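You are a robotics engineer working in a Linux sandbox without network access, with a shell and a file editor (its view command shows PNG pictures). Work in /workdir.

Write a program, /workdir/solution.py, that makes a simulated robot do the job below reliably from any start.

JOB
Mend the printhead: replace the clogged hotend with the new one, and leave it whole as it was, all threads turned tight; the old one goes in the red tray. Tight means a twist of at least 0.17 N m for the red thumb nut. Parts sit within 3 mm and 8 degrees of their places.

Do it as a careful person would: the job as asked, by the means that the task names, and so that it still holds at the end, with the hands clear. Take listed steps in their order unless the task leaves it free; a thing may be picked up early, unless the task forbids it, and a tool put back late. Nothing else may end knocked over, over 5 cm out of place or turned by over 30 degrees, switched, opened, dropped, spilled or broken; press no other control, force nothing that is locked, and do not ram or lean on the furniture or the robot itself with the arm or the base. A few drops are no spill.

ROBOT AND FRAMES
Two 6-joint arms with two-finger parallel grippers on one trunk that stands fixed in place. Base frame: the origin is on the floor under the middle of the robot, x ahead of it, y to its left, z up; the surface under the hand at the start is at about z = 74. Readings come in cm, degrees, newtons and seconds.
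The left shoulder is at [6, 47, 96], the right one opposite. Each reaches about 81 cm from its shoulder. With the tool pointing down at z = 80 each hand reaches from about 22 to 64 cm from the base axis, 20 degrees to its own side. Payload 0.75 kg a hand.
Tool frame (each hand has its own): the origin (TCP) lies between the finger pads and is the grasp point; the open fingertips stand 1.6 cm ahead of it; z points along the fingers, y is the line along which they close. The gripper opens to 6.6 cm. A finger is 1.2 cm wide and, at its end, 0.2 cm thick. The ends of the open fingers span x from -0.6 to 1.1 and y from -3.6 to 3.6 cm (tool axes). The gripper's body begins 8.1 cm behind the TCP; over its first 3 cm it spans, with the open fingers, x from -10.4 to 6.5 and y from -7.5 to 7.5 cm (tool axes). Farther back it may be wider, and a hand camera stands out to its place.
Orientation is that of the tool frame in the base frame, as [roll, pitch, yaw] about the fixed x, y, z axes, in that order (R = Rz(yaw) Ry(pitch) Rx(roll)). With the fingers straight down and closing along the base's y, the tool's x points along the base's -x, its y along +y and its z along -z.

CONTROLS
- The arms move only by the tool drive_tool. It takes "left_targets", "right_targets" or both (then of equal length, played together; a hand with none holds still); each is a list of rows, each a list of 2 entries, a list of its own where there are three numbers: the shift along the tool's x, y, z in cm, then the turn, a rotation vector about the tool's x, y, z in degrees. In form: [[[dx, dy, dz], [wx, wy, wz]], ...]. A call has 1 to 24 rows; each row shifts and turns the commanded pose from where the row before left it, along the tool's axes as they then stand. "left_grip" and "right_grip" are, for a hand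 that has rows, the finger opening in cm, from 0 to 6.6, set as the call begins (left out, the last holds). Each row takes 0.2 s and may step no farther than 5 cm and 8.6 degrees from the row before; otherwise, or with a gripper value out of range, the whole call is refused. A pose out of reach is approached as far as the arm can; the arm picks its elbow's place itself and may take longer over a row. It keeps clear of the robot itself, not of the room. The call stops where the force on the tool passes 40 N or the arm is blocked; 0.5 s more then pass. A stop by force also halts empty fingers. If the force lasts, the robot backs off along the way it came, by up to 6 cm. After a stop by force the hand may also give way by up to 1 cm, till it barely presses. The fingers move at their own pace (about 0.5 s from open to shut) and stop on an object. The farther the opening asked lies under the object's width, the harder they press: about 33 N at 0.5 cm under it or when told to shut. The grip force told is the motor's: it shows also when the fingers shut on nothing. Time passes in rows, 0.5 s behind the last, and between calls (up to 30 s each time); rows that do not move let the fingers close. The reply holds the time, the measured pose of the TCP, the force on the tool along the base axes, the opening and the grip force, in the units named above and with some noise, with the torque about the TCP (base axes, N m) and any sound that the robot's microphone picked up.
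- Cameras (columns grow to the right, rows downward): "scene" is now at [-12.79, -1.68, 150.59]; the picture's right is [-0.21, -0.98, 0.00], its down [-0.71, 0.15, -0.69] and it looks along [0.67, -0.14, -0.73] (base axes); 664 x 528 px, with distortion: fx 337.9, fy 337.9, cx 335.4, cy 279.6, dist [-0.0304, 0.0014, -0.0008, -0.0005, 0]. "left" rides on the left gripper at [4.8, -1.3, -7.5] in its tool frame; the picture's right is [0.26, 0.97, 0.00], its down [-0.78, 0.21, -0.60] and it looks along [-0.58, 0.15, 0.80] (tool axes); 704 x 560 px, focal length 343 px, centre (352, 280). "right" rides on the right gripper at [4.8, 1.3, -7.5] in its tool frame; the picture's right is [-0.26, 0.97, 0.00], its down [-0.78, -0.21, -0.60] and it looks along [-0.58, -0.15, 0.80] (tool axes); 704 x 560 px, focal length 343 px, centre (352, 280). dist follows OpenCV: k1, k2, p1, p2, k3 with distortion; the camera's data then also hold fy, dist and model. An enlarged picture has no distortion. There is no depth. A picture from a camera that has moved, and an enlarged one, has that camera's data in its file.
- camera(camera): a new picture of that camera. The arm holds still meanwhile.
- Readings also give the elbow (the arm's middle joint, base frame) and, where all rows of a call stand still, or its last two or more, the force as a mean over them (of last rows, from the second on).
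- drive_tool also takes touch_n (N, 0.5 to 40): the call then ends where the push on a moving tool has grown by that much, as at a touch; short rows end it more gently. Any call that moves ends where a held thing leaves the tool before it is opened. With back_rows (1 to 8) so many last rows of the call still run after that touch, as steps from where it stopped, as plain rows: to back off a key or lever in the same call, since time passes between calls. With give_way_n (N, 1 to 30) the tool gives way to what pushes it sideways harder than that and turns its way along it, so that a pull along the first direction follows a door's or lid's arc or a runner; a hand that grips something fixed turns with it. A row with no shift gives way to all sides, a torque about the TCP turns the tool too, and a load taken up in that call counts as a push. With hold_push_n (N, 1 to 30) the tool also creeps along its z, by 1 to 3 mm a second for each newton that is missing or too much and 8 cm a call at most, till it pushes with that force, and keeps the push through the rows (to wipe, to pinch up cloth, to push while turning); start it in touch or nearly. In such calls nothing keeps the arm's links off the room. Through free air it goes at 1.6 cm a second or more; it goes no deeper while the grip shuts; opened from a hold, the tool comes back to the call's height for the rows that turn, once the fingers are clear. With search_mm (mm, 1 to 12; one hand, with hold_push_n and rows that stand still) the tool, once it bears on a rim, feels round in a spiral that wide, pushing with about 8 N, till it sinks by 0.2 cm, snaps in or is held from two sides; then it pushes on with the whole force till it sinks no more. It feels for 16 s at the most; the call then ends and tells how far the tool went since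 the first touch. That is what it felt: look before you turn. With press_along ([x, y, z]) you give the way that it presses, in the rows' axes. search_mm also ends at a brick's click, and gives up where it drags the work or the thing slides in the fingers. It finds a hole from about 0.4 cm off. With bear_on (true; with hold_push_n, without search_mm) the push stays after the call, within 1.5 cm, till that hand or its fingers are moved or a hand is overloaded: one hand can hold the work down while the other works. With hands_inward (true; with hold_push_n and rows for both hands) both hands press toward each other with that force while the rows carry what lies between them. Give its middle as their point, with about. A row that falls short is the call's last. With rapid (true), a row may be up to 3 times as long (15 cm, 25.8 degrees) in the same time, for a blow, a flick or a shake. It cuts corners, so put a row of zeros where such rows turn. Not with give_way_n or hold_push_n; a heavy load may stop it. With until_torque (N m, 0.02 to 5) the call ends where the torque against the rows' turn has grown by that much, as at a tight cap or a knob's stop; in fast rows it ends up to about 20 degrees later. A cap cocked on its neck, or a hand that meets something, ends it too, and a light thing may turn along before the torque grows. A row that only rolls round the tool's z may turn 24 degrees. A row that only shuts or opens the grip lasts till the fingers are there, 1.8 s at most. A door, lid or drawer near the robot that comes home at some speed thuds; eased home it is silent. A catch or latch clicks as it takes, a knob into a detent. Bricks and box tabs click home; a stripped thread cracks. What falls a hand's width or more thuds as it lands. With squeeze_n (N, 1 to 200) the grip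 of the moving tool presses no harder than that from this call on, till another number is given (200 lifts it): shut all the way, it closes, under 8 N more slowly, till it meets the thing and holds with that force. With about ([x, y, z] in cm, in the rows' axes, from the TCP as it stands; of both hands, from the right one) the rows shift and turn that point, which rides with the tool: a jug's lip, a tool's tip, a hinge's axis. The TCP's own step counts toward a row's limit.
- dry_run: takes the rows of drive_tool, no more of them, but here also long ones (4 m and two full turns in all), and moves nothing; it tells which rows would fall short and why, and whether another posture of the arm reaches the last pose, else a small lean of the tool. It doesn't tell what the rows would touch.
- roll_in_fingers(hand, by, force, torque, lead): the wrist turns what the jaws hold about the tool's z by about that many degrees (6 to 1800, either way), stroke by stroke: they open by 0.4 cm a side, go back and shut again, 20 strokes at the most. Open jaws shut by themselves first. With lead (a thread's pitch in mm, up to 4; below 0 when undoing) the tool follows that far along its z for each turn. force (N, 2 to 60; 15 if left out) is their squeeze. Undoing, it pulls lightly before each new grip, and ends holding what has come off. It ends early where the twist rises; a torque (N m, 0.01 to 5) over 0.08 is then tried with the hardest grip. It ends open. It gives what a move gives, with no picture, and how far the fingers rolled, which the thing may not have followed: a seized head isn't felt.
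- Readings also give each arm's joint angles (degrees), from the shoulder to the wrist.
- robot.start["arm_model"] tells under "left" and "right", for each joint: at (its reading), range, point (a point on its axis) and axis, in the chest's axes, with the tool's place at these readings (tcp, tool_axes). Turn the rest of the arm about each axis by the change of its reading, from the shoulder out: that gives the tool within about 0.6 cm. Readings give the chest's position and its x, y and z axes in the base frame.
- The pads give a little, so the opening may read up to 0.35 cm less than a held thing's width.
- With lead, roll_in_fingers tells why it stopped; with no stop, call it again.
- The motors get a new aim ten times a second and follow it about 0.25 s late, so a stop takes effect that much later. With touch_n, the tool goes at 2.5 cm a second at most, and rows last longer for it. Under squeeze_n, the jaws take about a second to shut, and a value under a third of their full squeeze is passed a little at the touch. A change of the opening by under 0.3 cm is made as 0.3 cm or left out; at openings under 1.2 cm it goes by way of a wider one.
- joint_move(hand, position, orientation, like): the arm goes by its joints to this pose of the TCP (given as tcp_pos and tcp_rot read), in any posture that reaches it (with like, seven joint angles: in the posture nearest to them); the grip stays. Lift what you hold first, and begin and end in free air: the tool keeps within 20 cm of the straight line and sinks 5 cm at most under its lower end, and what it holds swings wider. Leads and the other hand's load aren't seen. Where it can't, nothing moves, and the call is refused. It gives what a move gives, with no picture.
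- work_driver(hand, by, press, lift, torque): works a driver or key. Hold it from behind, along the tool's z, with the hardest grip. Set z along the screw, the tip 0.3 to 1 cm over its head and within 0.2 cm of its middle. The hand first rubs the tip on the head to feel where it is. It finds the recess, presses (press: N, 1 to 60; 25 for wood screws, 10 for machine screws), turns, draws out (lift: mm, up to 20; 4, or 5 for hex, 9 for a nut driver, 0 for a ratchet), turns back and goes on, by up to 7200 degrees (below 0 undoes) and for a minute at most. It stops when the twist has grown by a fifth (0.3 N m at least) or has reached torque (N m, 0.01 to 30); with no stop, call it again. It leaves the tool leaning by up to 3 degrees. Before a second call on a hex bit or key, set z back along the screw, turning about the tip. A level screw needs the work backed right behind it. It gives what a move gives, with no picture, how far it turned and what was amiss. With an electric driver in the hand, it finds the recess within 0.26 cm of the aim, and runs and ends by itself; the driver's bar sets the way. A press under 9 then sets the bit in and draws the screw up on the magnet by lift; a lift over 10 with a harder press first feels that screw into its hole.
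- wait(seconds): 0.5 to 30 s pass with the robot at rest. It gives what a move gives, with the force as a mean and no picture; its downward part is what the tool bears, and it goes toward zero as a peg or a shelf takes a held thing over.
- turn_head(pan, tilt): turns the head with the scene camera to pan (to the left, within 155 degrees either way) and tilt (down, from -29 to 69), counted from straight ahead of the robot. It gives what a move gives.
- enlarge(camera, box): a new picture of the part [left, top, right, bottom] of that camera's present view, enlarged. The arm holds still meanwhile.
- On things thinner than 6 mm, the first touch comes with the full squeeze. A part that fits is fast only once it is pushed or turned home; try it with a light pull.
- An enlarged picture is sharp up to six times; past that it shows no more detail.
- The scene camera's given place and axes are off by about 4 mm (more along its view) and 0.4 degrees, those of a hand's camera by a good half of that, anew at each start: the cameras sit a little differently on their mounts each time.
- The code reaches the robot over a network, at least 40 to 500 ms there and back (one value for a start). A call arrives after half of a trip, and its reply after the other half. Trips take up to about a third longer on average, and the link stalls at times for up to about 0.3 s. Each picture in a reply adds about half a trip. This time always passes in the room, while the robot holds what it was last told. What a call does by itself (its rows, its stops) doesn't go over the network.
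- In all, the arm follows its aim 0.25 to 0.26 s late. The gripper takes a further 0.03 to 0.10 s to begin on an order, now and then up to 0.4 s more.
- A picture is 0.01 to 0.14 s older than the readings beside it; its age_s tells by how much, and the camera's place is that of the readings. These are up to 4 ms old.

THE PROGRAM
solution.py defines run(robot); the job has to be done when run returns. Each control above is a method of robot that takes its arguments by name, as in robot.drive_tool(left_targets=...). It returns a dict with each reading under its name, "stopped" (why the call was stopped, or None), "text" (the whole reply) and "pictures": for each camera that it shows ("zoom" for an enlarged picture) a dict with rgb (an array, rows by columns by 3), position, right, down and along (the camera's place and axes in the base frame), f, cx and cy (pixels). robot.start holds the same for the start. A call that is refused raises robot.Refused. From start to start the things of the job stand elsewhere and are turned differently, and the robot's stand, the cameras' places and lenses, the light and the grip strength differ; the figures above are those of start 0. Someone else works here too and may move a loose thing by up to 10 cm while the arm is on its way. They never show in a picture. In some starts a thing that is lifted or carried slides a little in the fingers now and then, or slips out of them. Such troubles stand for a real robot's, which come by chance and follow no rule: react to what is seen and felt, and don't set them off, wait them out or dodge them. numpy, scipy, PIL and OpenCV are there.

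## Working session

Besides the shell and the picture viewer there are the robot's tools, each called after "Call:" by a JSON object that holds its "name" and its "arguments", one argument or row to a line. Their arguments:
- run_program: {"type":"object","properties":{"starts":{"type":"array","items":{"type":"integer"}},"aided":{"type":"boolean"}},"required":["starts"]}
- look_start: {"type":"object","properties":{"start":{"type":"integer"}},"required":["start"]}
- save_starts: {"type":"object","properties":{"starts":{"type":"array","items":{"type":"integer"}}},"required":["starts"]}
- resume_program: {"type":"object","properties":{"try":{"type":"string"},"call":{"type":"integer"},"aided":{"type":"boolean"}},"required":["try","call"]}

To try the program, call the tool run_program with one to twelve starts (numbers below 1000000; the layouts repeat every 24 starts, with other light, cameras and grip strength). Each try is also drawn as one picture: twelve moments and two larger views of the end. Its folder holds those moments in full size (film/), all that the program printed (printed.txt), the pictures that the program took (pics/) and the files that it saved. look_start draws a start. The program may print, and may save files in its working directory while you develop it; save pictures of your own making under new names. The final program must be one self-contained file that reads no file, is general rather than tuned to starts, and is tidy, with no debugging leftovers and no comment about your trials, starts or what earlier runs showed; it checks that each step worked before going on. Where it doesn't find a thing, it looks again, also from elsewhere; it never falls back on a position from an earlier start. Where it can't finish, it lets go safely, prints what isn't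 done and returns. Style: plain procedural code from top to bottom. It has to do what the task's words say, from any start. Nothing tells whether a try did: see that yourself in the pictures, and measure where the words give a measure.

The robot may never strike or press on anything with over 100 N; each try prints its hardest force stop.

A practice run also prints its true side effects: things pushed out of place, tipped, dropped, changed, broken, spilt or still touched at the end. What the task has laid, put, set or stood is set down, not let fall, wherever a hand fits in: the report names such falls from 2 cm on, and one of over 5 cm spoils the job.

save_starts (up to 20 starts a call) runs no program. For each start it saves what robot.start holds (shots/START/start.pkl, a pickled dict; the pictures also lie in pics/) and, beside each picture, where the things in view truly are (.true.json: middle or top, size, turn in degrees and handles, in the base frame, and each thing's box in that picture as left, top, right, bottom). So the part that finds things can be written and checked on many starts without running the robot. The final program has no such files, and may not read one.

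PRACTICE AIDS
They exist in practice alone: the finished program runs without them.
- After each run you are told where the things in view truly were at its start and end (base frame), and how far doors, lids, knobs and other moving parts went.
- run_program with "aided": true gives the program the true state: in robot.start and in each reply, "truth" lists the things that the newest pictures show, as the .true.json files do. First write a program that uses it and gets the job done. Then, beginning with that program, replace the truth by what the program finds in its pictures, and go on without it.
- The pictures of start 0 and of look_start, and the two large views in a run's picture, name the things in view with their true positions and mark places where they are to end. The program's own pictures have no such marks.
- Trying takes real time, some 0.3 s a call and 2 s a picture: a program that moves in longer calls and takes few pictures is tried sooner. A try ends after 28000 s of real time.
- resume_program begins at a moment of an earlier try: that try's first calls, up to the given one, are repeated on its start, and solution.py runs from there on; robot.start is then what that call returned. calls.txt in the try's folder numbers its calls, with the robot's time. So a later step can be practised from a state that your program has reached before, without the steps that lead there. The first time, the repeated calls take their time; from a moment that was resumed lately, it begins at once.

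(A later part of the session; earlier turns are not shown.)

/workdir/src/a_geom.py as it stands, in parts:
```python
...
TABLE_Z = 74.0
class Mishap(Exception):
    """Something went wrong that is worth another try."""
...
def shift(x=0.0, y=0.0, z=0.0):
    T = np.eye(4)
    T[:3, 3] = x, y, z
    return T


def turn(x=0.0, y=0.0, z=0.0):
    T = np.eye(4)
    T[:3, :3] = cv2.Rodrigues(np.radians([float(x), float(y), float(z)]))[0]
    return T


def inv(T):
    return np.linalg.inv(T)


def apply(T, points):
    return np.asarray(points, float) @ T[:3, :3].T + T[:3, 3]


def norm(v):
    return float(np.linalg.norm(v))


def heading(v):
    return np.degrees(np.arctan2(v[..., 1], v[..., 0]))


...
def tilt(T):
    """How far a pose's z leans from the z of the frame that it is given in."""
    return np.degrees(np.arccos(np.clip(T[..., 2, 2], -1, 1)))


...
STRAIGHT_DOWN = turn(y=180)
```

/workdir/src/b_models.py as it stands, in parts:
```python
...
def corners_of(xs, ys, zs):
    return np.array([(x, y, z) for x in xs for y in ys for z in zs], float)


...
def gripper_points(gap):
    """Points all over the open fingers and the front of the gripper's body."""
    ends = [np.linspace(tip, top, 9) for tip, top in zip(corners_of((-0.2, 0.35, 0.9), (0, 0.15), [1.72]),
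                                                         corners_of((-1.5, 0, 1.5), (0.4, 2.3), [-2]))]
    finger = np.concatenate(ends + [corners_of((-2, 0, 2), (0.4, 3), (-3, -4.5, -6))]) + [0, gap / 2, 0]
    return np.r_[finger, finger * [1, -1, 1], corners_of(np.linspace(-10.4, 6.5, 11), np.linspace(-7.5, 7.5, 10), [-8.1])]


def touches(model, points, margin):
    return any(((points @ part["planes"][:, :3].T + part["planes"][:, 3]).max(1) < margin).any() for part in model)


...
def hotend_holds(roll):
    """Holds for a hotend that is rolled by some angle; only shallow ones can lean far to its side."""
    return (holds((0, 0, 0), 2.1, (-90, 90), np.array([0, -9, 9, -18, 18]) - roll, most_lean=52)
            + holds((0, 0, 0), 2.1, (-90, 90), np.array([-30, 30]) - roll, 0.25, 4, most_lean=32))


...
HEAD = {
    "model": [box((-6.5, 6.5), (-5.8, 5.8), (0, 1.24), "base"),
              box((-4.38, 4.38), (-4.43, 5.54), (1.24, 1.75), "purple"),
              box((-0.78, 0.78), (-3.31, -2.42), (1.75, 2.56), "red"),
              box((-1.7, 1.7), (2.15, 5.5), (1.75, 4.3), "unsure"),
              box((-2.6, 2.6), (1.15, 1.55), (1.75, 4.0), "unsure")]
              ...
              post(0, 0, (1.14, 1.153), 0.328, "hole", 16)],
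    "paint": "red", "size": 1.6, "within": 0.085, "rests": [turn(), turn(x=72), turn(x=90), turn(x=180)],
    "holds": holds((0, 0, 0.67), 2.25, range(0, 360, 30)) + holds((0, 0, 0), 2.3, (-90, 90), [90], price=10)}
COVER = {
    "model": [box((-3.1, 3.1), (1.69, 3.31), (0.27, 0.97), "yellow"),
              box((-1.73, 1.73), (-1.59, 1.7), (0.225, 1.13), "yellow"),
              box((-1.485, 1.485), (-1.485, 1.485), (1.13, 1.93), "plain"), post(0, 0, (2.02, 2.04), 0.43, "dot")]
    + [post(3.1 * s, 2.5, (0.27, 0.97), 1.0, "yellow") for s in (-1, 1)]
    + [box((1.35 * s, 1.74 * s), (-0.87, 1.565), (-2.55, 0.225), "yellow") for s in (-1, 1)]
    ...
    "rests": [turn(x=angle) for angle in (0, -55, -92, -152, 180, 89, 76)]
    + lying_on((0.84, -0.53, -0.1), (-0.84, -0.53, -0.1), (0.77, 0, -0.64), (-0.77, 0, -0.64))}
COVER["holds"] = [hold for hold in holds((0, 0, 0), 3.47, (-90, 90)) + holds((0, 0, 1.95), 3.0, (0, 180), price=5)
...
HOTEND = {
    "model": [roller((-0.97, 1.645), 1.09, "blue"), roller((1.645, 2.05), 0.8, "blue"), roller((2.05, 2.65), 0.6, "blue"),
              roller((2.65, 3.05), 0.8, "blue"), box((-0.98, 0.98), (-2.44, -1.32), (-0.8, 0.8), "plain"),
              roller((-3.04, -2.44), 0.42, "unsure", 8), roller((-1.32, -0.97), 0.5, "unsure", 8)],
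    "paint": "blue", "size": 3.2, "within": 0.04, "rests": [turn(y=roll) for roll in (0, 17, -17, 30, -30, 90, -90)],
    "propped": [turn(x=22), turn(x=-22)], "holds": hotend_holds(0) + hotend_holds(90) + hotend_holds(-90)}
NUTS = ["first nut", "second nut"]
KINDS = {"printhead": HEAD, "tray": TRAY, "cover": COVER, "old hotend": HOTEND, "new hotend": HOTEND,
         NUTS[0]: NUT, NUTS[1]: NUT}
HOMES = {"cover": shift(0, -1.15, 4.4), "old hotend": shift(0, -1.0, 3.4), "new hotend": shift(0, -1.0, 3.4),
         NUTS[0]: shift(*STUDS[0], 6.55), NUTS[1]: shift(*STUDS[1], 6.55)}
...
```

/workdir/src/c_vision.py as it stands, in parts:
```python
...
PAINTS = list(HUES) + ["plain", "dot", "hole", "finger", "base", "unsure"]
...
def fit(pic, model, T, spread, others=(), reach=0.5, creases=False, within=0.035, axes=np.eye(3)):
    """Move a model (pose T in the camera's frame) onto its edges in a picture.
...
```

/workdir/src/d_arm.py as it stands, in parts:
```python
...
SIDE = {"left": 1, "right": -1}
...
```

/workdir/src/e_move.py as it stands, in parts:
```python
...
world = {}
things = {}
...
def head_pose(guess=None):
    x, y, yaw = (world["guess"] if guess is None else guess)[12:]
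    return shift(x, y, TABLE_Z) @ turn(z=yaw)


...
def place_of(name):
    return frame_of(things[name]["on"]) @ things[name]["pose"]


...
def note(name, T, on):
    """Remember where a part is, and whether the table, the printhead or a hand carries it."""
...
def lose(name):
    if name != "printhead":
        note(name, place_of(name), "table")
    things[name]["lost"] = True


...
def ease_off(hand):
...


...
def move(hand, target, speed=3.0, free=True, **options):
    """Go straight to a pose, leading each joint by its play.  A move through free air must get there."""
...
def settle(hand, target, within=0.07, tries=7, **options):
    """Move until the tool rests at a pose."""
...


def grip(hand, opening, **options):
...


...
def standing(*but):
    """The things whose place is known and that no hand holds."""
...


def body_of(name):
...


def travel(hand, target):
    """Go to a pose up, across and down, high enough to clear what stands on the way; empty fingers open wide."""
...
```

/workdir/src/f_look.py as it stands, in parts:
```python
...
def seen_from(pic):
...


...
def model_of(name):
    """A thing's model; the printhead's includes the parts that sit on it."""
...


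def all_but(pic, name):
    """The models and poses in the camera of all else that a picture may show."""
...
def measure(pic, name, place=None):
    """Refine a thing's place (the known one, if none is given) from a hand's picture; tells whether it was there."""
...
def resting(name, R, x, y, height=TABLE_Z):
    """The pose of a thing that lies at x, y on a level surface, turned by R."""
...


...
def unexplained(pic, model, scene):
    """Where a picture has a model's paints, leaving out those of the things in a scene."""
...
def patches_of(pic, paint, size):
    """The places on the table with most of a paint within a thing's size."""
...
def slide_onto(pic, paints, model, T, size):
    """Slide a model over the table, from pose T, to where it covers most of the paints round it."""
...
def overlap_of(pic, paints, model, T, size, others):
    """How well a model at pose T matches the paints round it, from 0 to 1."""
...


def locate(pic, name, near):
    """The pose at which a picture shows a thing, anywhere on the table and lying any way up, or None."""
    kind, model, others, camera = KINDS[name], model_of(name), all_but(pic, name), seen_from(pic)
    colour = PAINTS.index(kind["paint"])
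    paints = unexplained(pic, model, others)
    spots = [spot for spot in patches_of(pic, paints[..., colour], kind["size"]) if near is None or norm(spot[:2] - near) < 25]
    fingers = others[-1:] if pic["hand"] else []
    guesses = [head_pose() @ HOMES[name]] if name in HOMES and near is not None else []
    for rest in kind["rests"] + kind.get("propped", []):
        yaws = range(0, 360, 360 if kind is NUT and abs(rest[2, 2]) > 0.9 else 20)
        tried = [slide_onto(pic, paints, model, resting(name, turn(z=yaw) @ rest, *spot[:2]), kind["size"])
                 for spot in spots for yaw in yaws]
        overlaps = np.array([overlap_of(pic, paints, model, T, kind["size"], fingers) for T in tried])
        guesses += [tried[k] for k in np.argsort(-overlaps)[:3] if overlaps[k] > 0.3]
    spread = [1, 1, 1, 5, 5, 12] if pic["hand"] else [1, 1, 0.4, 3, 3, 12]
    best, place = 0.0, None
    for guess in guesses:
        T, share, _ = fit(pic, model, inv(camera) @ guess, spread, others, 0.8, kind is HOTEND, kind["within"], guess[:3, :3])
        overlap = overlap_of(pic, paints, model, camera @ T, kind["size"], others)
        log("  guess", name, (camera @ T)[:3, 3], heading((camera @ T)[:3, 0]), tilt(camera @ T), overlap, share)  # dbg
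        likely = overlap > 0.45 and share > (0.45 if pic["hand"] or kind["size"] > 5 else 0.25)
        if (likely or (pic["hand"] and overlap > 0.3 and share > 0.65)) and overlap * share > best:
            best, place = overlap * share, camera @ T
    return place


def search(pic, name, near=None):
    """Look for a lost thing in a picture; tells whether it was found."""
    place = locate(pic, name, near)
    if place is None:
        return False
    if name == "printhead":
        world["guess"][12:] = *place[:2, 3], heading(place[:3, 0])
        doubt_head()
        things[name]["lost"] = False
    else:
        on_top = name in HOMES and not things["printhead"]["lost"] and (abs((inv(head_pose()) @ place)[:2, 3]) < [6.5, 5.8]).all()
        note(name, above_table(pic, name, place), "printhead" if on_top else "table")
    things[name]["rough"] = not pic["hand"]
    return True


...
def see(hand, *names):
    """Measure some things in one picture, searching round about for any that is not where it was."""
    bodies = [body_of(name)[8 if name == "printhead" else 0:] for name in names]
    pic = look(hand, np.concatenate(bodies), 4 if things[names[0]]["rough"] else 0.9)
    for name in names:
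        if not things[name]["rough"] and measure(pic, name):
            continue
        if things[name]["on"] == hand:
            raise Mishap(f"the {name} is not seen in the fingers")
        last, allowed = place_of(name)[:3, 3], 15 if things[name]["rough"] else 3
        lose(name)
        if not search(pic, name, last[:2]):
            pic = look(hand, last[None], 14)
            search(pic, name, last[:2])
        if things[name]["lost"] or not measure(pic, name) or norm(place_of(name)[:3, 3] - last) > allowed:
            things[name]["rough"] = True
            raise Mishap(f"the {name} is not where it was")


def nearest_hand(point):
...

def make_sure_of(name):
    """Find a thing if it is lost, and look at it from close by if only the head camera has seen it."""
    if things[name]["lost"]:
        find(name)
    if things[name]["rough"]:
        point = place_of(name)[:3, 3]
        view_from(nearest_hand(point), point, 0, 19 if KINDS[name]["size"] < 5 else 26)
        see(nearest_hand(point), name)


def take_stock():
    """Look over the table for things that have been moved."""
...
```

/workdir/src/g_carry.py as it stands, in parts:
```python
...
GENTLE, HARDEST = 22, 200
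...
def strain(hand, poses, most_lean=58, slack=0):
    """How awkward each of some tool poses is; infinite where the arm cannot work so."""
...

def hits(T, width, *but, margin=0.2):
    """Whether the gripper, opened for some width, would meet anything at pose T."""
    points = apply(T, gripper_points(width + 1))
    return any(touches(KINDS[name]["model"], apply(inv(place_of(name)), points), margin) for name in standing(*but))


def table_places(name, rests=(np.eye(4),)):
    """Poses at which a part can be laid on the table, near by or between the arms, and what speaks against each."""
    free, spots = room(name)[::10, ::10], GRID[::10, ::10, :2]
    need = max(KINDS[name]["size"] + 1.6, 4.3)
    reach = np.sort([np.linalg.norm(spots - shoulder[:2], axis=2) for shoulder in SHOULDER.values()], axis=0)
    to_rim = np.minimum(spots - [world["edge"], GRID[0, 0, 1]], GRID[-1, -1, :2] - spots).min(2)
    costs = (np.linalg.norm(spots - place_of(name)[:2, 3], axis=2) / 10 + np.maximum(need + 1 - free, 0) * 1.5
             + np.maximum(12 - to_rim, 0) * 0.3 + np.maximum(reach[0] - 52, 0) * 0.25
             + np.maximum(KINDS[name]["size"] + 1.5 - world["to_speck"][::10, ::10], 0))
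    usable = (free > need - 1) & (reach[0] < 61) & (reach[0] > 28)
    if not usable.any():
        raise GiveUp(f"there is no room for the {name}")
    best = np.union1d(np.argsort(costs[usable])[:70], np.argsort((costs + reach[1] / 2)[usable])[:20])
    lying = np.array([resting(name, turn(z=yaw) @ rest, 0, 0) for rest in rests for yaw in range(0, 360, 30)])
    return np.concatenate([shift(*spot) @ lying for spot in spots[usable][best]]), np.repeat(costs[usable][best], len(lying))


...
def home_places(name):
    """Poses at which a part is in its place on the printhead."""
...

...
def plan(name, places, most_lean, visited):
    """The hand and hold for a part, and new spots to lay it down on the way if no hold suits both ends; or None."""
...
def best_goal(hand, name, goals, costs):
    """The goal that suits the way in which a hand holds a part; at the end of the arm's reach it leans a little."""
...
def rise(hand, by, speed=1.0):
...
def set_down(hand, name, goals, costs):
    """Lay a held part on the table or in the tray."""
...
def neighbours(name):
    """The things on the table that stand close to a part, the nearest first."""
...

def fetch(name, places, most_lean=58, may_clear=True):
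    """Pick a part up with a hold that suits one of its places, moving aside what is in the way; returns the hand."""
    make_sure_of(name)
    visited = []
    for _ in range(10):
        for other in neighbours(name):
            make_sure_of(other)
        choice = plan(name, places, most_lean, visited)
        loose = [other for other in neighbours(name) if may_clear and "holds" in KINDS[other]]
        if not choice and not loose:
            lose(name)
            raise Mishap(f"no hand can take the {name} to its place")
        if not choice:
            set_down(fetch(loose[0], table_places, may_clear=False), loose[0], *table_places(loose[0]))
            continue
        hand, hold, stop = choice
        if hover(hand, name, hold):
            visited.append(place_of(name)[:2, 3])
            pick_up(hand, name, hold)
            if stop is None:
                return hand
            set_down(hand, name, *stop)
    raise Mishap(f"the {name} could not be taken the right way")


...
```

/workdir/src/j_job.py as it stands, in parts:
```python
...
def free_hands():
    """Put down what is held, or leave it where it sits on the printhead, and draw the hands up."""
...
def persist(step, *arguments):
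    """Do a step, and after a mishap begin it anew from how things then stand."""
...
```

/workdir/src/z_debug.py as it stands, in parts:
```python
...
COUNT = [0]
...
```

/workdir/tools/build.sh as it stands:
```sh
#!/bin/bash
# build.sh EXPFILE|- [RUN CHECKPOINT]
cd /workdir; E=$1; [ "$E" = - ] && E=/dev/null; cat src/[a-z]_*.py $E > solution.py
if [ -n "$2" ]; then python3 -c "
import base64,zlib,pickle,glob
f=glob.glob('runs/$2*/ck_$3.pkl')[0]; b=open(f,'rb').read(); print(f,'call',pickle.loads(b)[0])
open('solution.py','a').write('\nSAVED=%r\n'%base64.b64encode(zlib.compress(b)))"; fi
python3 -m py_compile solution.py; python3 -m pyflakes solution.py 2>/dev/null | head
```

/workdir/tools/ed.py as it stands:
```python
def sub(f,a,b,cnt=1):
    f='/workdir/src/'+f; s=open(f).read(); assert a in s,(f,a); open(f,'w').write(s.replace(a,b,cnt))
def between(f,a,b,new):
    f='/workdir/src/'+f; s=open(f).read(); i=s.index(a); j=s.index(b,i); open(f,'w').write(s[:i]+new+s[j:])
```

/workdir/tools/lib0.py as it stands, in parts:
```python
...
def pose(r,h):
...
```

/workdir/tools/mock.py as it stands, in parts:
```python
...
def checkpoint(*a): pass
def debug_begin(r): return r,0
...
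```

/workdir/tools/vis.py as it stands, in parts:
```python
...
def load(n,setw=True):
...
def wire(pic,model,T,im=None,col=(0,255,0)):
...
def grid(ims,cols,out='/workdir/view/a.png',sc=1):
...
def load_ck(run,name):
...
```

View /workdir/view/a.png

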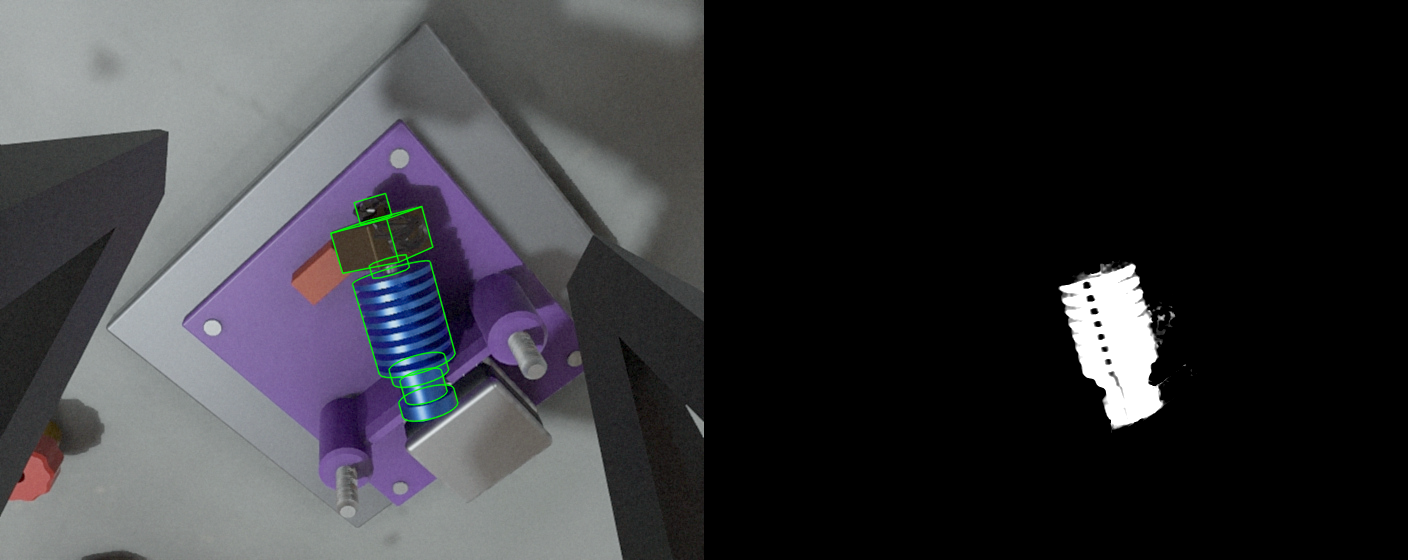

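```bash
cd /workdir && python3 - <<'E'
exec(open('tools/ed.py').read())
between('f_look.py','def locate(','def search(','''def likeliest(pic, name, paints, spots, rests, height, count):
    """The poses that best cover the paints, of a thing lying at some spots in some ways and turned any way round."""
    model, size, fingers = model_of(name), KINDS[name]["size"], all_but(pic, name)[-1:] if pic["hand"] else []
    tried = [slide_onto(pic, paints, model, resting(name, turn(z=yaw) @ rest, *spot[:2], height), size)
             for spot in spots for rest in rests for yaw in range(0, 360, 360 if name in NUTS and abs(rest[2, 2]) > 0.99 else 20)]
    overlaps = np.array([overlap_of(pic, paints, model, T, size, fingers) for T in tried])
    return [tried[k] for k in np.argsort(-overlaps)[:count] if overlaps[k] > 0.3]


def rated(pic, name, paints, guess):
    """Fit a thing from a guess at its pose; returns how well it then matches (0 if too poorly) and the pose."""
    kind, model, others, camera = KINDS[name], model_of(name), all_but(pic, name), seen_from(pic)
    spread = [1, 1, 1, 5, 5, 12] if pic["hand"] else [1, 1, 0.4, 3, 3, 12]
    T, share, _ = fit(pic, model, inv(camera) @ guess, spread, others, 0.8, kind is HOTEND, kind["within"], guess[:3, :3])
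    overlap = overlap_of(pic, paints, model, camera @ T, kind["size"], others)
    log("  guess", name, (camera @ T)[:3, 3], heading((camera @ T)[:3, 0]), tilt(camera @ T), overlap, share)  # dbg
    likely = overlap > 0.45 and share > (0.45 if pic["hand"] or kind["size"] > 5 else 0.25)
    return overlap * share * (likely or (pic["hand"] is not None and overlap > 0.3 and share > 0.65)), camera @ T


def locate(pic, name, near):
    """The pose at which a picture shows a thing, lying on the table or, failing that, fallen onto something; or None."""
    kind, paints = KINDS[name], unexplained(pic, model_of(name), all_but(pic, name))
    spots = [spot for spot in patches_of(pic, paints[..., PAINTS.index(kind["paint"])], kind["size"])
             if near is None or norm(spot[:2] - near) < 25]
    guesses = [head_pose() @ HOMES[name]] if name in HOMES and near is not None else []
    for rest in kind["rests"]:
        guesses += likeliest(pic, name, paints, spots, [rest], TABLE_Z, 3)
    found = [(0.0, None)] + [rated(pic, name, paints, guess) for guess in guesses]
    if "tumbles" in kind and max(score for score, _ in found) < (0.55 if pic["hand"] else 0.1):
        guesses = [guess @ turn(y=roll) for height in (1.2, 3.2) for guess in likeliest(pic, name, paints, spots[:2], kind["tumbles"], TABLE_Z + height, 5)
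                   for roll in range(0, 180, 30 if kind is HOTEND and pic["hand"] else 180)]
        found += [(0.9 * score, place) for score, place in (rated(pic, name, paints, guess) for guess in guesses)]
    return max(found, key=lambda option: option[0])[1]


''')
sub('b_models.py','''    "propped": [turn(x=22), turn(x=-22)], "holds": hotend_holds(0)''','''    "tumbles": [turn(x=pitch) for pitch in range(-75, 76, 15)], "holds": hotend_holds(0)''')
sub('b_models.py','''turn(x=90), turn(x=180)],
''','''turn(x=90), turn(x=180)],
    "tumbles": [turn(x=angle) for angle in range(0, 181, 18)],
''')
sub('b_models.py','''(-0.77, 0, -0.64))}''','''(-0.77, 0, -0.64)),
    "tumbles": [turn(x=angle) @ turn(z=way) for angle in range(0, 181, 20)
                for way in np.linspace(0, 360, 1 + int(14 * np.sin(np.radians(angle))), endpoint=False)]}''')
E
cat > /tmp/t7.py <<'E'
exec(open('/workdir/tools/vis.py').read())
import time
_log=log
def log(*a):
    if 'guess' not in a[0]: _log(*a)
def debug_measure(pic, name, expected, T, share): print('  measure',share,(seen_from(pic)@T)[:3,3],tilt(seen_from(pic)@T))
print(len(COVER['tumbles']))
load_ck('028_start47','step6'); cl=world['clutter']
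for n in ('028_start47/p043','028_start47/p044','028_start47/p047'):
    d,pic=load(n); name='old hotend'; last=place_of(name)[:2,3]; lose(name); t0=time.time(); world['clutter']=cl
    print(search(pic,name,last),place_of(name)[:3,3],tilt(place_of(name)),things[name]['on'],time.time()-t0)
    if pic['hand']:
        measure(pic,name); t0=time.time(); p=plan(name,tray_places,58,[]); print(p and (p[0],p[2] is None),time.time()-t0)
E
python3 /tmp/t7.py
```

```text
84
True [38.32  2.34 78.58] 15.000012250362339 printhead 2.991903781890869
True [39.8   1.44 77.45] 42.57982682073917 printhead 5.651803731918335
  measure 0.7267080745341615 [39.78  1.45 77.49] 43.19706775421479
hold old hotend right 2.10 13.72 lean 30.10 20.41 [ 47.72 -20.5   75.49] tilt 43.20 90.00
('right', True) 0.23092103004455566
True [39.8   1.47 77.44] 42.68923019052932 printhead 5.808776378631592
  measure 0.7857142857142857 [39.79  1.47 77.44] 43.60787256541876
hold old hotend right 2.10 13.67 lean 30.18 20.14 [ 47.72 -20.5   75.49] tilt 43.61 90.00
('right', True) 0.26529788970947266
```

```bash
cd /workdir && python3 - <<'E'
exec(open('tools/ed.py').read())
sub('f_look.py','''    if "tumbles" in kind and max(score for score, _ in found) < (0.55 if pic["hand"] else 0.1):
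        guesses = [guess @ turn(y=roll) for height in (1.2, 3.2) for guess in likeliest(pic, name, paints, spots[:2], kind["tumbles"], TABLE_Z + height, 5)
                   for roll in range(0, 180, 30 if kind is HOTEND and pic["hand"] else 180)]
''','''    if pic["hand"] and "tumbles" in kind and max(score for score, _ in found) < 0.55:
        guesses = [guess @ turn(y=roll) for height in (1.2, 3.2) for roll in range(0, 180, 30 if kind is HOTEND else 180)
                   for guess in likeliest(pic, name, paints, spots[:2], kind["tumbles"], TABLE_Z + height, 5)]
''')
sub('f_look.py','''        guesses = [guess @ turn(y=roll) for height in (1.2, 3.2) for roll in range(0, 180, 30 if kind is HOTEND else 180)
                   for guess in likeliest(pic, name, paints, spots[:2], kind["tumbles"], TABLE_Z + height, 5)]
''','''        guesses = [guess @ turn(y=roll) for height in (1.2, 3.2)
                   for guess in likeliest(pic, name, paints, spots[:2], kind["tumbles"], TABLE_Z + height, 5)
                   for roll in range(0, 180, 30 if kind is HOTEND else 180)]
''')
E
mkdir -p exp; cat > exp/drop.tpl <<'E'
def run(robot):
    robot, done = debug_begin(robot)
    rng = np.random.default_rng(SEED)
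    name = NAME
    def take():
        make_sure_of("printhead")
        return fetch(name, home_places, 3 if name in NUTS else 58)
    for i in range(COUNTS):
        t0 = robot.last["time_s"]
        try:
            hand = persist(take)
        except GiveUp as e:
            print("gave up", e); checkpoint("stuck"); return
        print("taken", i, "in %.0f s" % (robot.last["time_s"] - t0))
        goal = best_goal(hand, name, *home_places(name))
        off = rng.uniform(-1, 1, 3) * [2.5, 2.5, 1] + [0, 0, 4.8 if name not in NUTS else 3.5]
        if name in NUTS: off[:2] += 0.4 * (head_pose() - goal)[:2, 3]
        travel(hand, shift(*off) @ goal @ inv(things[name]["pose"]))
        lose(name)
        grip(hand, 6.6)
        log("DROP", i, off)
        checkpoint("drop%d" % i)
        free_hands(); take_stock()
E
mk(){ (echo "SEED, NAME, COUNTS = $1, '$2', $3"; cat exp/drop.tpl) > exp/drop.py; }; mk 1 'new hotend' 8; tools/build.sh exp/drop.py 028_start32 step7
```

```text
runs/028_start32/ck_step7.pkl call 196
```

Call:
{"name": "resume_program", "arguments": {
  "try": "028_start32",
  "call": 196,
  "aided": true
}}

```text
start 32: the program ran to its end; ended at 745 s after 125 calls; force stops 0; side effects: none; picture: runs/029_start32/film.png
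truly, at the start (base frame, cm): printhead middle [35.0, -2.0, 77.1], turned -66.0 degrees; new hotend middle [37.5, 22.5, 75.7], turned -29.0 degrees; fan cover middle [34.9, -2.1, 78.1], turned -66.0 degrees; red thumb nut middle [35.0, 1.4, 80.6], turned -66.0 degrees; red thumb nut middle [37.5, -4.3, 80.6], turned -66.0 degrees; clogged hotend middle [34.1, -2.4, 77.4], turned -66.0 degrees; red tray top [45.3, -22.8, 74.4], turned -105.0 degrees; red tray middle [45.3, -22.8, 75.2], turned -105.0 degrees; spares board middle [34.9, 26.9, 75.1], turned -95.0 degrees; orange t-shirt middle [61.1, -57.2, 77.6], its own corners (two of the hem, then the upper outer ends) [[61.6, -65.1, 74.5], [60.7, -57.9, 74.5], [70.9, -52.2, 74.5], [53.4, -62.7, 74.5]], the middle of its top edge [63.4, -48.8, 74.9], 21% lying open; laundry bin middle [62.0, -57.5, 78.2], turned 0.0 degrees
truly, at the end (base frame, cm): printhead middle [35.0, -2.0, 77.1], turned -66.0 degrees; new hotend middle [34.9, -2.7, 76.9], turned 13.0 degrees; fan cover middle [52.1, 18.6, 76.3], turned -60.0 degrees; red thumb nut middle [44.1, 5.5, 75.1], turned -39.0 degrees; red thumb nut middle [36.4, -14.2, 75.1], turned -41.0 degrees; clogged hotend middle [45.1, -22.4, 75.5], turned -90.0 degrees; red tray top [45.3, -22.8, 74.4], turned -105.0 degrees; red tray middle [45.3, -22.8, 75.2], turned -105.0 degrees; spares board middle [34.9, 26.9, 75.1], turned -95.0 degrees
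taken 0 in 24 s
taken 1 in 29 s
Trying again: no hand can take the new hotend to its place.
Trying again: no hand can take the new hotend to its place.
Trying again: no hand can take the new hotend to its place.
Trying again: no hand can take the new hotend to its place.
Trying again: no hand can take the new hotend to its place.
Trying again: no hand can take the new hotend to its place.
Trying again: no hand can take the new hotend to its place.
Trying again: no hand can take the new hotend to its place.
gave up it went wrong too often
```

```bash
cd /workdir; grep -E "DROP|MISHAP|hold |measure new|\[p0" runs/029_start32/log.txt | cut -c1-170 | head -48
```

```text
 200  349.6 [p045]
 200  349.6    measure new hotend table 0.81 innov [-0.   -0.    0.   -0.05  0.22 -0.03] [37.8  22.43 75.62]
 200  349.6 hold new hotend left 2.10 1.89 lean 13.08 0.00 [34.11 -2.53 77.4 ] tilt 13.08 0.00
 202  354.9 [p046]
 202  354.9    measure new hotend table 0.84 innov [ 0.07 -0.07  0.    0.26 -2.16  0.28] [37.83 22.34 75.64]
 204  357.2 [p047]
 204  357.2    measure new hotend table 0.82 innov [-0.05 -0.01  0.02 -0.34  0.76 -0.38] [37.78 22.36 75.65]
 211  365.9 [p048]
 211  365.9    measure new hotend left 0.87 innov [-0.04  0.02 -0.02 -0.58 -1.21 -0.18] [37.82 22.49 78.95]
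 215  373.6 DROP 0 [0.06 2.25 4.09]
 223  385.1 [p049]
 226  391.0 [p050]
 228  395.7 [p051]
 228  395.7    measure new hotend table 0.76 innov [ 0.01 -0.01  0.01 -0.4   1.3  -0.22] [ 28.2  -13.39  74.94]
 228  395.7 hold new hotend right 2.10 30.46 lean 30.03 52.03 [34.11 -2.53 77.4 ] tilt 82.03 0.00
 231  402.4 [p052]
 231  402.4    measure new hotend table 0.88 innov [ 0.08 -0.07 -0.25  0.84 -1.63  1.83] [ 28.01 -13.57  74.98]
 233  404.7 [p053]
 233  404.7    measure new hotend table 0.91 innov [-0.01 -0.02 -0.    0.34  2.21 -0.32] [ 27.99 -13.56  74.97]
 241  413.9 [p054]
 241  413.9    measure new hotend right 0.94 innov [-0.    0.02  0.02  0.59  1.2  -0.81] [ 27.83 -13.76  78.09]
 245  422.6 DROP 1 [ 2.24 -0.94  4.65]
 253  432.2 [p055]
 256  437.9 [p056]
 258  442.9 [p057]
 258  442.9 MISHAP no hand can take the new hotend to its place Traceback (most recent call last):
 262  477.2 [p058]
 265  482.8 [p059]
 267  487.7 [p060]
 267  487.7 MISHAP no hand can take the new hotend to its place Traceback (most recent call last):
 271  521.9 [p061]
 274  527.3 [p062]
 276  532.4 [p063]
 276  532.4 MISHAP no hand can take the new hotend to its place Traceback (most recent call last):
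 280  566.8 [p064]
 283  572.1 [p065]
 285  577.0 [p066]
 285  577.0 MISHAP no hand can take the new hotend to its place Traceback (most recent call last):
 289  609.9 [p067]
 292  614.6 [p068]
 294  619.2 [p069]
 294  619.2 MISHAP no hand can take the new hotend to its place Traceback (most recent call last):
 298  651.1 [p070]
 301  656.2 [p071]
 303  661.0 [p072]
 303  661.0 MISHAP no hand can take the new hotend to its place Traceback (most recent call last):
 307  689.8 [p073]
 310  695.3 [p074]
```

```bash
cd /workdir && cat > /tmp/t7.py <<'E'
exec(open('/workdir/tools/vis.py').read())
import time
_log=log
def log(*a):
    if 'guess' not in a[0] or a[-1]*a[-2]>0.3: _log(*a)
def debug_measure(pic, name, expected, T, share): print('  measure',share,(seen_from(pic)@T)[:3,3],tilt(seen_from(pic)@T))
load_ck('029_start32','stuck'); cl=world['clutter']; ims=[]
for n in ('029_start32/p057',):
    d,pic=load(n); name='new hotend'; last=place_of(name)[:2,3]; lose(name); t0=time.time(); world['clutter']=cl
    print([t for t in d['truth'] if t['name']==name])
    print(search(pic,name,last),place_of(name)[:3,3],tilt(place_of(name)),things[name]['on'],time.time()-t0)
    measure(pic,name); ims.append(wire(pic,HOTEND['model'],inv(seen_from(pic))@place_of(name)));  ims.append(wire(pic,HEAD['model'],inv(seen_from(pic))@head_pose()))
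    print(inv(head_pose())@place_of(name))
grid(ims,2)
E
python3 /tmp/t7.py
```

```text
[{'name': 'new hotend', 'centre': [34.9, -2.7, 76.9], 'size': [2.2, 6.1, 2.2], 'yaw': 13.0, 'tilt': 172, 'foot_top_z': [75.6, 78.1]}]
  guess new hotend [35.41 -2.26 75.19] -160.98 30.00 0.60 0.50
  guess new hotend [35.32 -2.28 75.15] -160.45 29.84 0.57 0.56
  guess new hotend [34.93 -2.99 77.23] 178.29 28.15 0.86 0.58
  guess new hotend [34.91 -3.03 77.31] -163.97 40.90 0.87 0.54
  guess new hotend [34.94 -2.97 77.22] -139.29 64.05 0.86 0.42
  guess new hotend [35.07 -2.98 76.87] -85.99 91.07 0.84 0.52
  guess new hotend [35.11 -2.98 76.77] -43.15 115.84 0.82 0.57
  guess new hotend [34.94 -2.97 77.19] -14.24 139.04 0.87 0.45
  guess new hotend [35.13 -2.71 76.61] -177.31 15.19 0.87 0.65
  guess new hotend [35.28 -2.67 76.3 ] -168.29 33.41 0.89 0.52
  guess new hotend [35.07 -2.78 76.76] -156.69 61.06 0.85 0.55
  guess new hotend [35.1  -2.71 76.66] -86.84 90.13 0.87 0.57
  guess new hotend [35.19 -2.73 76.67] -26.76 118.53 0.85 0.51
  guess new hotend [35.19 -2.7  76.45] -6.16 146.68 0.87 0.55
  guess new hotend [35.12 -2.7  76.66] -162.03 15.89 0.84 0.63
  guess new hotend [35.08 -2.7  76.74] -171.28 33.92 0.84 0.69
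  guess new hotend [35.11 -2.71 76.62] 173.35 60.94 0.83 0.59
  guess new hotend [35.11 -2.69 76.69] 107.08 90.23 0.84 0.64
  guess new hotend [35.06 -2.71 76.74] 42.36 118.89 0.84 0.62
  guess new hotend [35.12 -2.69 76.64] 26.34 146.58 0.84 0.62
  guess new hotend [35.27 -2.66 76.32] -170.23 0.24 0.86 0.73
  guess new hotend [35.5  -2.57 76.03] -179.54 29.82 0.81 0.45
  guess new hotend [35.27 -2.65 76.28] -170.14 59.83 0.85 0.66
  guess new hotend [35.29 -2.63 76.18] -25.80 90.47 0.84 0.69
  guess new hotend [35.45 -2.63 76.09] 4.32 119.52 0.80 0.50
  guess new hotend [35.29 -2.64 76.26] 9.62 150.01 0.85 0.58
  guess new hotend [34.9  -2.82 77.17] -157.08 28.18 0.84 0.51
  guess new hotend [34.79 -2.83 77.54] -175.76 39.82 0.83 0.50
  guess new hotend [34.78 -2.9  77.6 ] 162.40 63.94 0.85 0.46
  guess new hotend [34.75 -2.87 77.75] 108.06 89.70 0.81 0.53
  guess new hotend [34.88 -2.73 77.5 ] 60.16 114.30 0.80 0.58
  guess new hotend [34.87 -2.87 77.31] 36.58 139.02 0.82 0.46
  guess new hotend [34.36 -3.05 78.66] -161.00 15.38 0.84 0.45
  guess new hotend [34.45 -3.01 78.43] -170.11 33.52 0.85 0.45
  guess new hotend [34.46 -3.   78.36] 174.55 61.34 0.86 0.44
  guess new hotend [34.25 -3.08 78.46] 104.21 90.90 0.80 0.48
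  guess new hotend [34.44 -3.06 78.41] 43.58 119.10 0.86 0.44
  guess new hotend [34.46 -3.03 78.38] 27.18 146.93 0.85 0.39
  guess new hotend [34.16 -3.19 79.03] -158.22 30.00 0.82 0.38
  guess new hotend [34.24 -3.28 79.07] -176.17 42.19 0.82 0.39
  guess new hotend [34.3  -3.31 79.04] 157.55 64.84 0.81 0.38
  guess new hotend [34.3  -3.19 78.91] 112.44 90.85 0.82 0.46
  guess new hotend [34.33 -3.19 79.  ] 62.32 114.41 0.82 0.44
  guess new hotend [34.8  -2.96 78.19] 179.91 0.19 0.76 0.40
  guess new hotend [34.91 -2.97 78.  ] 179.80 59.68 0.76 0.48
  guess new hotend [34.73 -2.97 78.01] 142.78 89.47 0.80 0.46
  guess new hotend [34.68 -3.26 77.95] 8.46 150.40 0.80 0.42
  guess new hotend [34.7  -3.31 77.98] -167.71 1.37 0.77 0.46
  guess new hotend [34.68 -3.   77.83] -167.16 30.13 0.89 0.47
  guess new hotend [34.91 -2.93 77.16] -167.70 60.04 0.88 0.54
  guess new hotend [34.71 -3.2  77.85] 90.52 90.31 0.82 0.41
  guess new hotend [34.69 -2.96 77.72] 17.33 119.52 0.89 0.53
  guess new hotend [34.95 -2.89 77.1 ] 15.73 149.83 0.88 0.67
  guess new hotend [34.41 -3.54 78.76] 179.35 30.62 0.81 0.46
  guess new hotend [34.41 -3.57 78.83] -137.98 64.54 0.79 0.38
  guess new hotend [34.34 -3.68 79.03] -38.91 115.98 0.76 0.40
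  guess new hotend [34.39 -3.55 78.83] -15.15 138.81 0.80 0.41
True [35.27 -2.66 76.32] 0.24402127152635586 printhead 4.755167484283447
  measure 0.7358490566037735 [35.25 -2.68 76.33] 0.9227626490810399
[[-0.23  0.97  0.01  0.59]
 [-0.97 -0.23  0.01 -0.02]
 [ 0.01 -0.01  1.    2.33]
 [ 0.    0.    0.    1.  ]]
```

View /workdir/view/a.png

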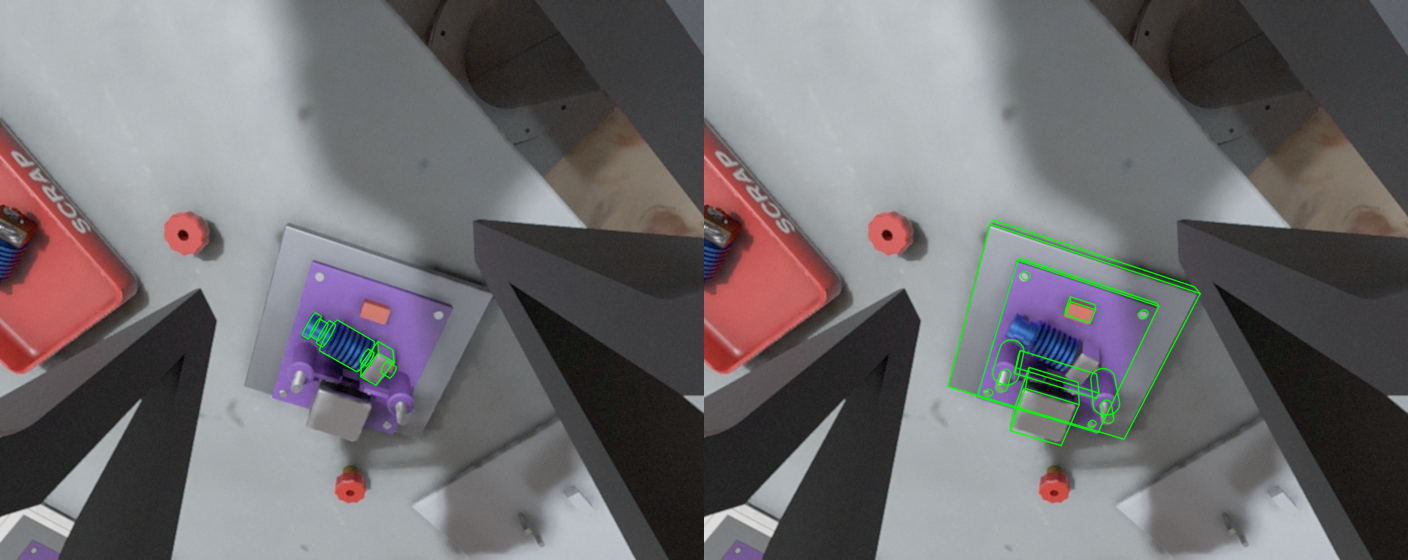

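```bash
cd /workdir && python3 - <<'E'
exec(open('tools/ed.py').read())
sub('f_look.py','''    things[name]["rough"] = not pic["hand"]
''','''    things[name]["rough"] = True
''')
sub('f_look.py','''            things[name]["rough"] = True
            raise Mishap(f"the {name} is not where it was")
''','''            raise Mishap(f"the {name} is not where it was")
        things[name]["rough"] = False
''')
sub('f_look.py','if only the head camera has seen it.','if it has been seen only roughly.')
between('g_carry.py','def hits(','def table_places(','''def meets(points, *but, margin):
    return any(touches(KINDS[name]["model"], apply(inv(place_of(name)), points), margin) for name in standing(*but))


def hits(T, width, *but, margin=0.2):
    """Whether the gripper, opened for some width, would meet anything at pose T."""
    return meets(apply(T, gripper_points(width + 1)), *but, margin=margin)


''')
sub('g_carry.py','''def fetch(name, places''','''def push_out(name):
    """Push a part that no hold fits a little way along with the shut fingers; tells whether there was a way to."""
    middle, body, options = place_of(name)[:3, 3], body_of(name), []
    for angle in range(0, 360, 15):
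        way = turn(z=angle)[:3, 0]
        jams = sum(meets(body + way * far + [0, 0, 0.3], name, margin=-0.05) for far in (0.5, 1, 2, 3, 4))
        behind = middle + way * (((body - middle) @ way).min() - 0.6)
        poses = np.array([shift(*behind) @ turn(z=angle) @ shift(0, aside, up) @ turn(x=lean) @ turn(z=spin) @ STRAIGHT_DOWN @ shift(-0.35, 0, -1.72)
                          for aside in (0, -0.6, 0.6) for up in (-0.4, 0.2) for lean in (0, -20, 20) for spin in range(0, 360, 90)])
        for hand in SIDE:
            costs = 5 * jams + 0.3 * strain(hand, poses) + np.linalg.norm(poses[:, :3, 3] - poses[0, :3, 3], axis=1)
            options += [(cost, hand, T, way) for cost, T in zip(costs, poses) if cost < 15]
    for _, hand, T, way in sorted(options, key=lambda option: option[0]):
        if not hits(T, -1) and not any(hits(shift(*way * far) @ T, -1, name) for far in range(1, 6)):
            log("push", hand, _, way, inv(head_pose())[:3, :3] @ way, 180 - tilt(T))  # dbg
            if hover(hand, name, {"pose": inv(place_of(name)) @ T}):
                move(hand, T @ shift(z=-3), grip=0, squeeze_n=GENTLE)
                settle(hand, T, within=0.15, tries=4, speed=0.7)
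                move(hand, shift(*way * 5) @ T, speed=0.5, free=False)
                world["blocked"].append(T)
                ease_off(hand)
                rise(hand, 4)
                lose(name)
            return True
    return False


def fetch(name, places''')
between('g_carry.py','    make_sure_of(name)\n    visited = []','        hand, hold, stop = choice','''    visited = []
    for _ in range(10):
        make_sure_of(name)
        for other in neighbours(name):
            make_sure_of(other)
        choice = plan(name, places, most_lean, visited)
        if not choice:
            loose = [other for other in neighbours(name) if may_clear and "holds" in KINDS[other]]
            if loose:
                set_down(fetch(loose[0], table_places, may_clear=False), loose[0], *table_places(loose[0]))
            elif not push_out(name):
                lose(name)
                raise Mishap(f"no hand can take the {name} to its place")
            continue
''')
E
grep -n "rough" src/*.py | cut -c1-150
cat > /tmp/t7.py <<'E'
exec(open('/workdir/tools/vis.py').read())
import time
load_ck('029_start32','stuck'); name='new hotend'
note(name,shift(z=0.45)@place_of(name),'printhead')
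def hover(*a): return False
t0=time.time(); print(push_out(name),time.time()-t0)
E
python3 /tmp/t7.py
```

```text
src/a_geom.py:3:Lengths are in cm, angles in degrees; poses are 4 x 4 matrices.  The arms' readings are too rough for
src/e_move.py:21:        things[name] = {"on": "printhead", "pose": HOMES.get(name, np.eye(4)), "lost": False, "rough": False}
src/e_move.py:93:    """Drive the motors' aim through a list of joint angles, if asked to after the fingers have moved."""
src/e_move.py:151:    """Go straight to a pose, leading each joint by its play.  A move through free air must get there."""
src/f_look.py:303:    things[name]["rough"] = True
src/f_look.py:333:    pic = look(hand, np.concatenate(bodies), 4 if things[names[0]]["rough"] else 0.9)
src/f_look.py:335:        if not things[name]["rough"] and measure(pic, name):
src/f_look.py:339:        last, allowed = place_of(name)[:3, 3], 15 if things[name]["rough"] else 3
src/f_look.py:346:        things[name]["rough"] = False
src/f_look.py:354:    """Find a thing if it is lost, and look at it from close by if it has been seen only roughly."""
src/f_look.py:357:    if things[name]["rough"]:
src/f_look.py:384:        things["printhead"]["rough"] = False
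src/h_drag.py:75:        raise GiveUp("the printhead cannot be brought within reach")
False 0.3363029956817627
```

```bash
cd /workdir && cat > /tmp/t7.py <<'E'
exec(open('/workdir/tools/vis.py').read())
import time
load_ck('029_start32','stuck'); name='new hotend'
print(things[name], standing())
note(name,shift(z=0.45)@place_of(name),'printhead')
middle, body, options = place_of(name)[:3, 3], body_of(name), []
for angle in range(0, 360, 15):
    way = turn(z=angle)[:3, 0]
    jams = [int(meets(body + way * far + [0, 0, 0.3], name, margin=-0.05)) for far in (0.5, 1, 2, 3, 4)]
    behind = middle + way * (((body - middle) @ way).min() - 0.6)
    poses = np.array([shift(*behind) @ turn(z=angle) @ shift(0, aside, up) @ turn(x=lean) @ turn(z=spin) @ STRAIGHT_DOWN @ shift(-0.35, 0, -1.72)
                          for aside in (0, -0.6, 0.6) for up in (-0.4, 0.2) for lean in (0, -20, 20) for spin in range(0, 360, 90)])
    print(angle,inv(head_pose())[:3,:3]@way,jams,[np.isfinite(strain(h,poses)).sum() for h in SIDE],sum(not hits(T,-1) for T in poses),[sum(not hits(T,-1) and not any(hits(shift(*way * far) @ T, -1, name) for far in range(1, n)) for T in poses) for n in (3,4,5,6)])
E
python3 /tmp/t7.py
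```

```text
{'on': 'table', 'pose': array([[-0.01,  0.25,  0.97, 35.18],
       [-0.01, -0.97,  0.25, -2.7 ],
       [ 1.  , -0.01,  0.01, 76.38],
       [ 0.  ,  0.  ,  0.  ,  1.  ]]), 'lost': True, 'rough': False} ['printhead', 'tray', 'cover', 'old hotend', 'first nut', 'second nut']
0 [0.4  0.92 0.  ] [1, 1, 1, 1, 1] [np.int64(48), np.int64(60)] 24 [11, 0, 0, 0]
15 [0.15 0.99 0.  ] [1, 1, 1, 1, 1] [np.int64(48), np.int64(72)] 12 [1, 0, 0, 0]
30 [-0.11  0.99  0.  ] [1, 1, 1, 1, 1] [np.int64(28), np.int64(58)] 35 [19, 0, 0, 0]
45 [-0.36  0.93  0.  ] [1, 1, 1, 1, 1] [np.int64(25), np.int64(54)] 50 [33, 10, 0, 0]
60 [-0.59  0.81  0.  ] [1, 1, 1, 1, 1] [np.int64(12), np.int64(54)] 61 [40, 32, 3, 0]
75 [-0.78  0.63  0.  ] [1, 1, 1, 1, 1] [np.int64(18), np.int64(60)] 40 [34, 33, 20, 0]
90 [-0.92  0.4   0.  ] [1, 1, 1, 1, 1] [np.int64(24), np.int64(72)] 18 [17, 17, 14, 11]
105 [-0.99  0.15  0.  ] [1, 1, 1, 1, 1] [np.int64(0), np.int64(72)] 0 [0, 0, 0, 0]
120 [-0.99 -0.11  0.  ] [1, 1, 0, 1, 0] [np.int64(0), np.int64(62)] 3 [3, 3, 3, 3]
135 [-0.93 -0.36  0.  ] [0, 0, 0, 0, 0] [np.int64(0), np.int64(36)] 0 [0, 0, 0, 0]
150 [-0.81 -0.59  0.  ] [0, 0, 0, 1, 1] [np.int64(21), np.int64(42)] 0 [0, 0, 0, 0]
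165 [-0.63 -0.78  0.  ] [0, 0, 0, 1, 1] [np.int64(24), np.int64(48)] 0 [0, 0, 0, 0]
180 [-0.4  -0.92  0.  ] [0, 0, 0, 0, 1] [np.int64(32), np.int64(48)] 0 [0, 0, 0, 0]
195 [-0.15 -0.99  0.  ] [0, 0, 0, 0, 0] [np.int64(42), np.int64(48)] 0 [0, 0, 0, 0]
210 [ 0.11 -0.99  0.  ] [0, 0, 1, 1, 1] [np.int64(34), np.int64(56)] 0 [0, 0, 0, 0]
225 [ 0.36 -0.93  0.  ] [0, 0, 1, 1, 1] [np.int64(42), np.int64(60)] 0 [0, 0, 0, 0]
240 [ 0.59 -0.81  0.  ] [0, 0, 0, 1, 0] [np.int64(48), np.int64(60)] 0 [0, 0, 0, 0]
255 [ 0.78 -0.63  0.  ] [0, 0, 0, 0, 0] [np.int64(48), np.int64(44)] 0 [0, 0, 0, 0]
270 [ 0.92 -0.4   0.  ] [0, 0, 0, 0, 0] [np.int64(53), np.int64(48)] 0 [0, 0, 0, 0]
285 [ 0.99 -0.15  0.  ] [0, 0, 0, 0, 0] [np.int64(60), np.int64(42)] 0 [0, 0, 0, 0]
300 [0.99 0.11 0.  ] [1, 1, 1, 1, 1] [np.int64(54), np.int64(36)] 18 [16, 16, 13, 8]
315 [0.93 0.36 0.  ] [1, 1, 1, 1, 1] [np.int64(54), np.int64(34)] 34 [32, 28, 19, 0]
330 [0.81 0.59 0.  ] [1, 1, 1, 1, 1] [np.int64(42), np.int64(30)] 34 [31, 21, 1, 0]
345 [0.63 0.78 0.  ] [1, 1, 1, 1, 1] [np.int64(48), np.int64(42)] 27 [26, 4, 0, 0]
```

```bash
cd /workdir && python3 - <<'E'
exec(open('tools/ed.py').read())
between('g_carry.py','def push_out(','    for _, hand, T, way in sorted','''def push_out(name):
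    """Push a part that no hold fits a little way along with the shut fingers; tells whether there was a way to."""
    middle, body, options = place_of(name)[:3, 3], body_of(name), []
    starts = np.array([shift(*step) @ turn(x=lean) @ turn(z=spin) @ STRAIGHT_DOWN @ shift(-0.35, 0, -1.72)
                       for step in corners_of((-0.7, -1.4), (0, -0.6, 0.6), (-0.4, 0.2)) for lean in (0, -20, 20) for spin in (0, 90, 180, 270)])
    for angle in range(0, 360, 15):
        way = turn(z=angle)[:3, 0]
        jams = sum(meets(body + way * far + [0, 0, 0.3], name, margin=-0.05) for far in (0.5, 1, 2, 3, 4))
        poses = shift(*middle + way * ((body - middle) @ way).min()) @ turn(z=angle) @ starts
        for hand in SIDE:
            costs = 5 * jams + 0.3 * strain(hand, poses) + np.linalg.norm(starts[:, :3, 3] - starts[0, :3, 3], axis=1)
            options += [(cost, hand, T, way) for cost, T in zip(costs, poses) if cost < 15]
''')
E
cat > /tmp/t7.py <<'E'
exec(open('/workdir/tools/vis.py').read())
import time
load_ck('029_start32','stuck'); name='new hotend'; P=place_of(name)
def hover(*a): return False
for dz in (0,0.45):
    note(name,shift(z=dz)@P,'printhead')
    t0=time.time(); print(push_out(name),time.time()-t0)
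E
python3 /tmp/t7.py;  mk(){ (echo "SEED, NAME, COUNTS = $1, '$2', $3"; cat exp/drop.tpl) > exp/drop.py; }; mk 2 'new hotend' 8; tools/build.sh exp/drop.py 029_start32 drop1
```

```text
False 0.03848838806152344
push left 2.22 [ 0.26 -0.97  0.  ] [ 0.99 -0.15  0.  ] 20.00
True 0.27409839630126953
runs/029_start32/ck_drop1.pkl call 245
```

```bash
cd /workdir && sed -i 's/way \* far + \[0, 0, 0.3\]/way * far + [0, 0, 0.45]/' src/g_carry.py && cat > tools/drop.sh <<'E'
#!/bin/bash
# drop.sh SEED NAME COUNT RUN CK
cd /workdir; (echo "SEED, NAME, COUNTS = $1, '$2', $3"; cat exp/drop.tpl) > exp/drop.py; tools/build.sh exp/drop.py $4 $5
E
chmod +x tools/drop.sh; sed -i 's/^    name = NAME$/    name = NAME\n    if things[name]["lost"]: free_hands()/' exp/drop.tpl; tools/drop.sh 2 'new hotend' 8 029_start32 drop1
```

```text
runs/029_start32/ck_drop1.pkl call 245
```

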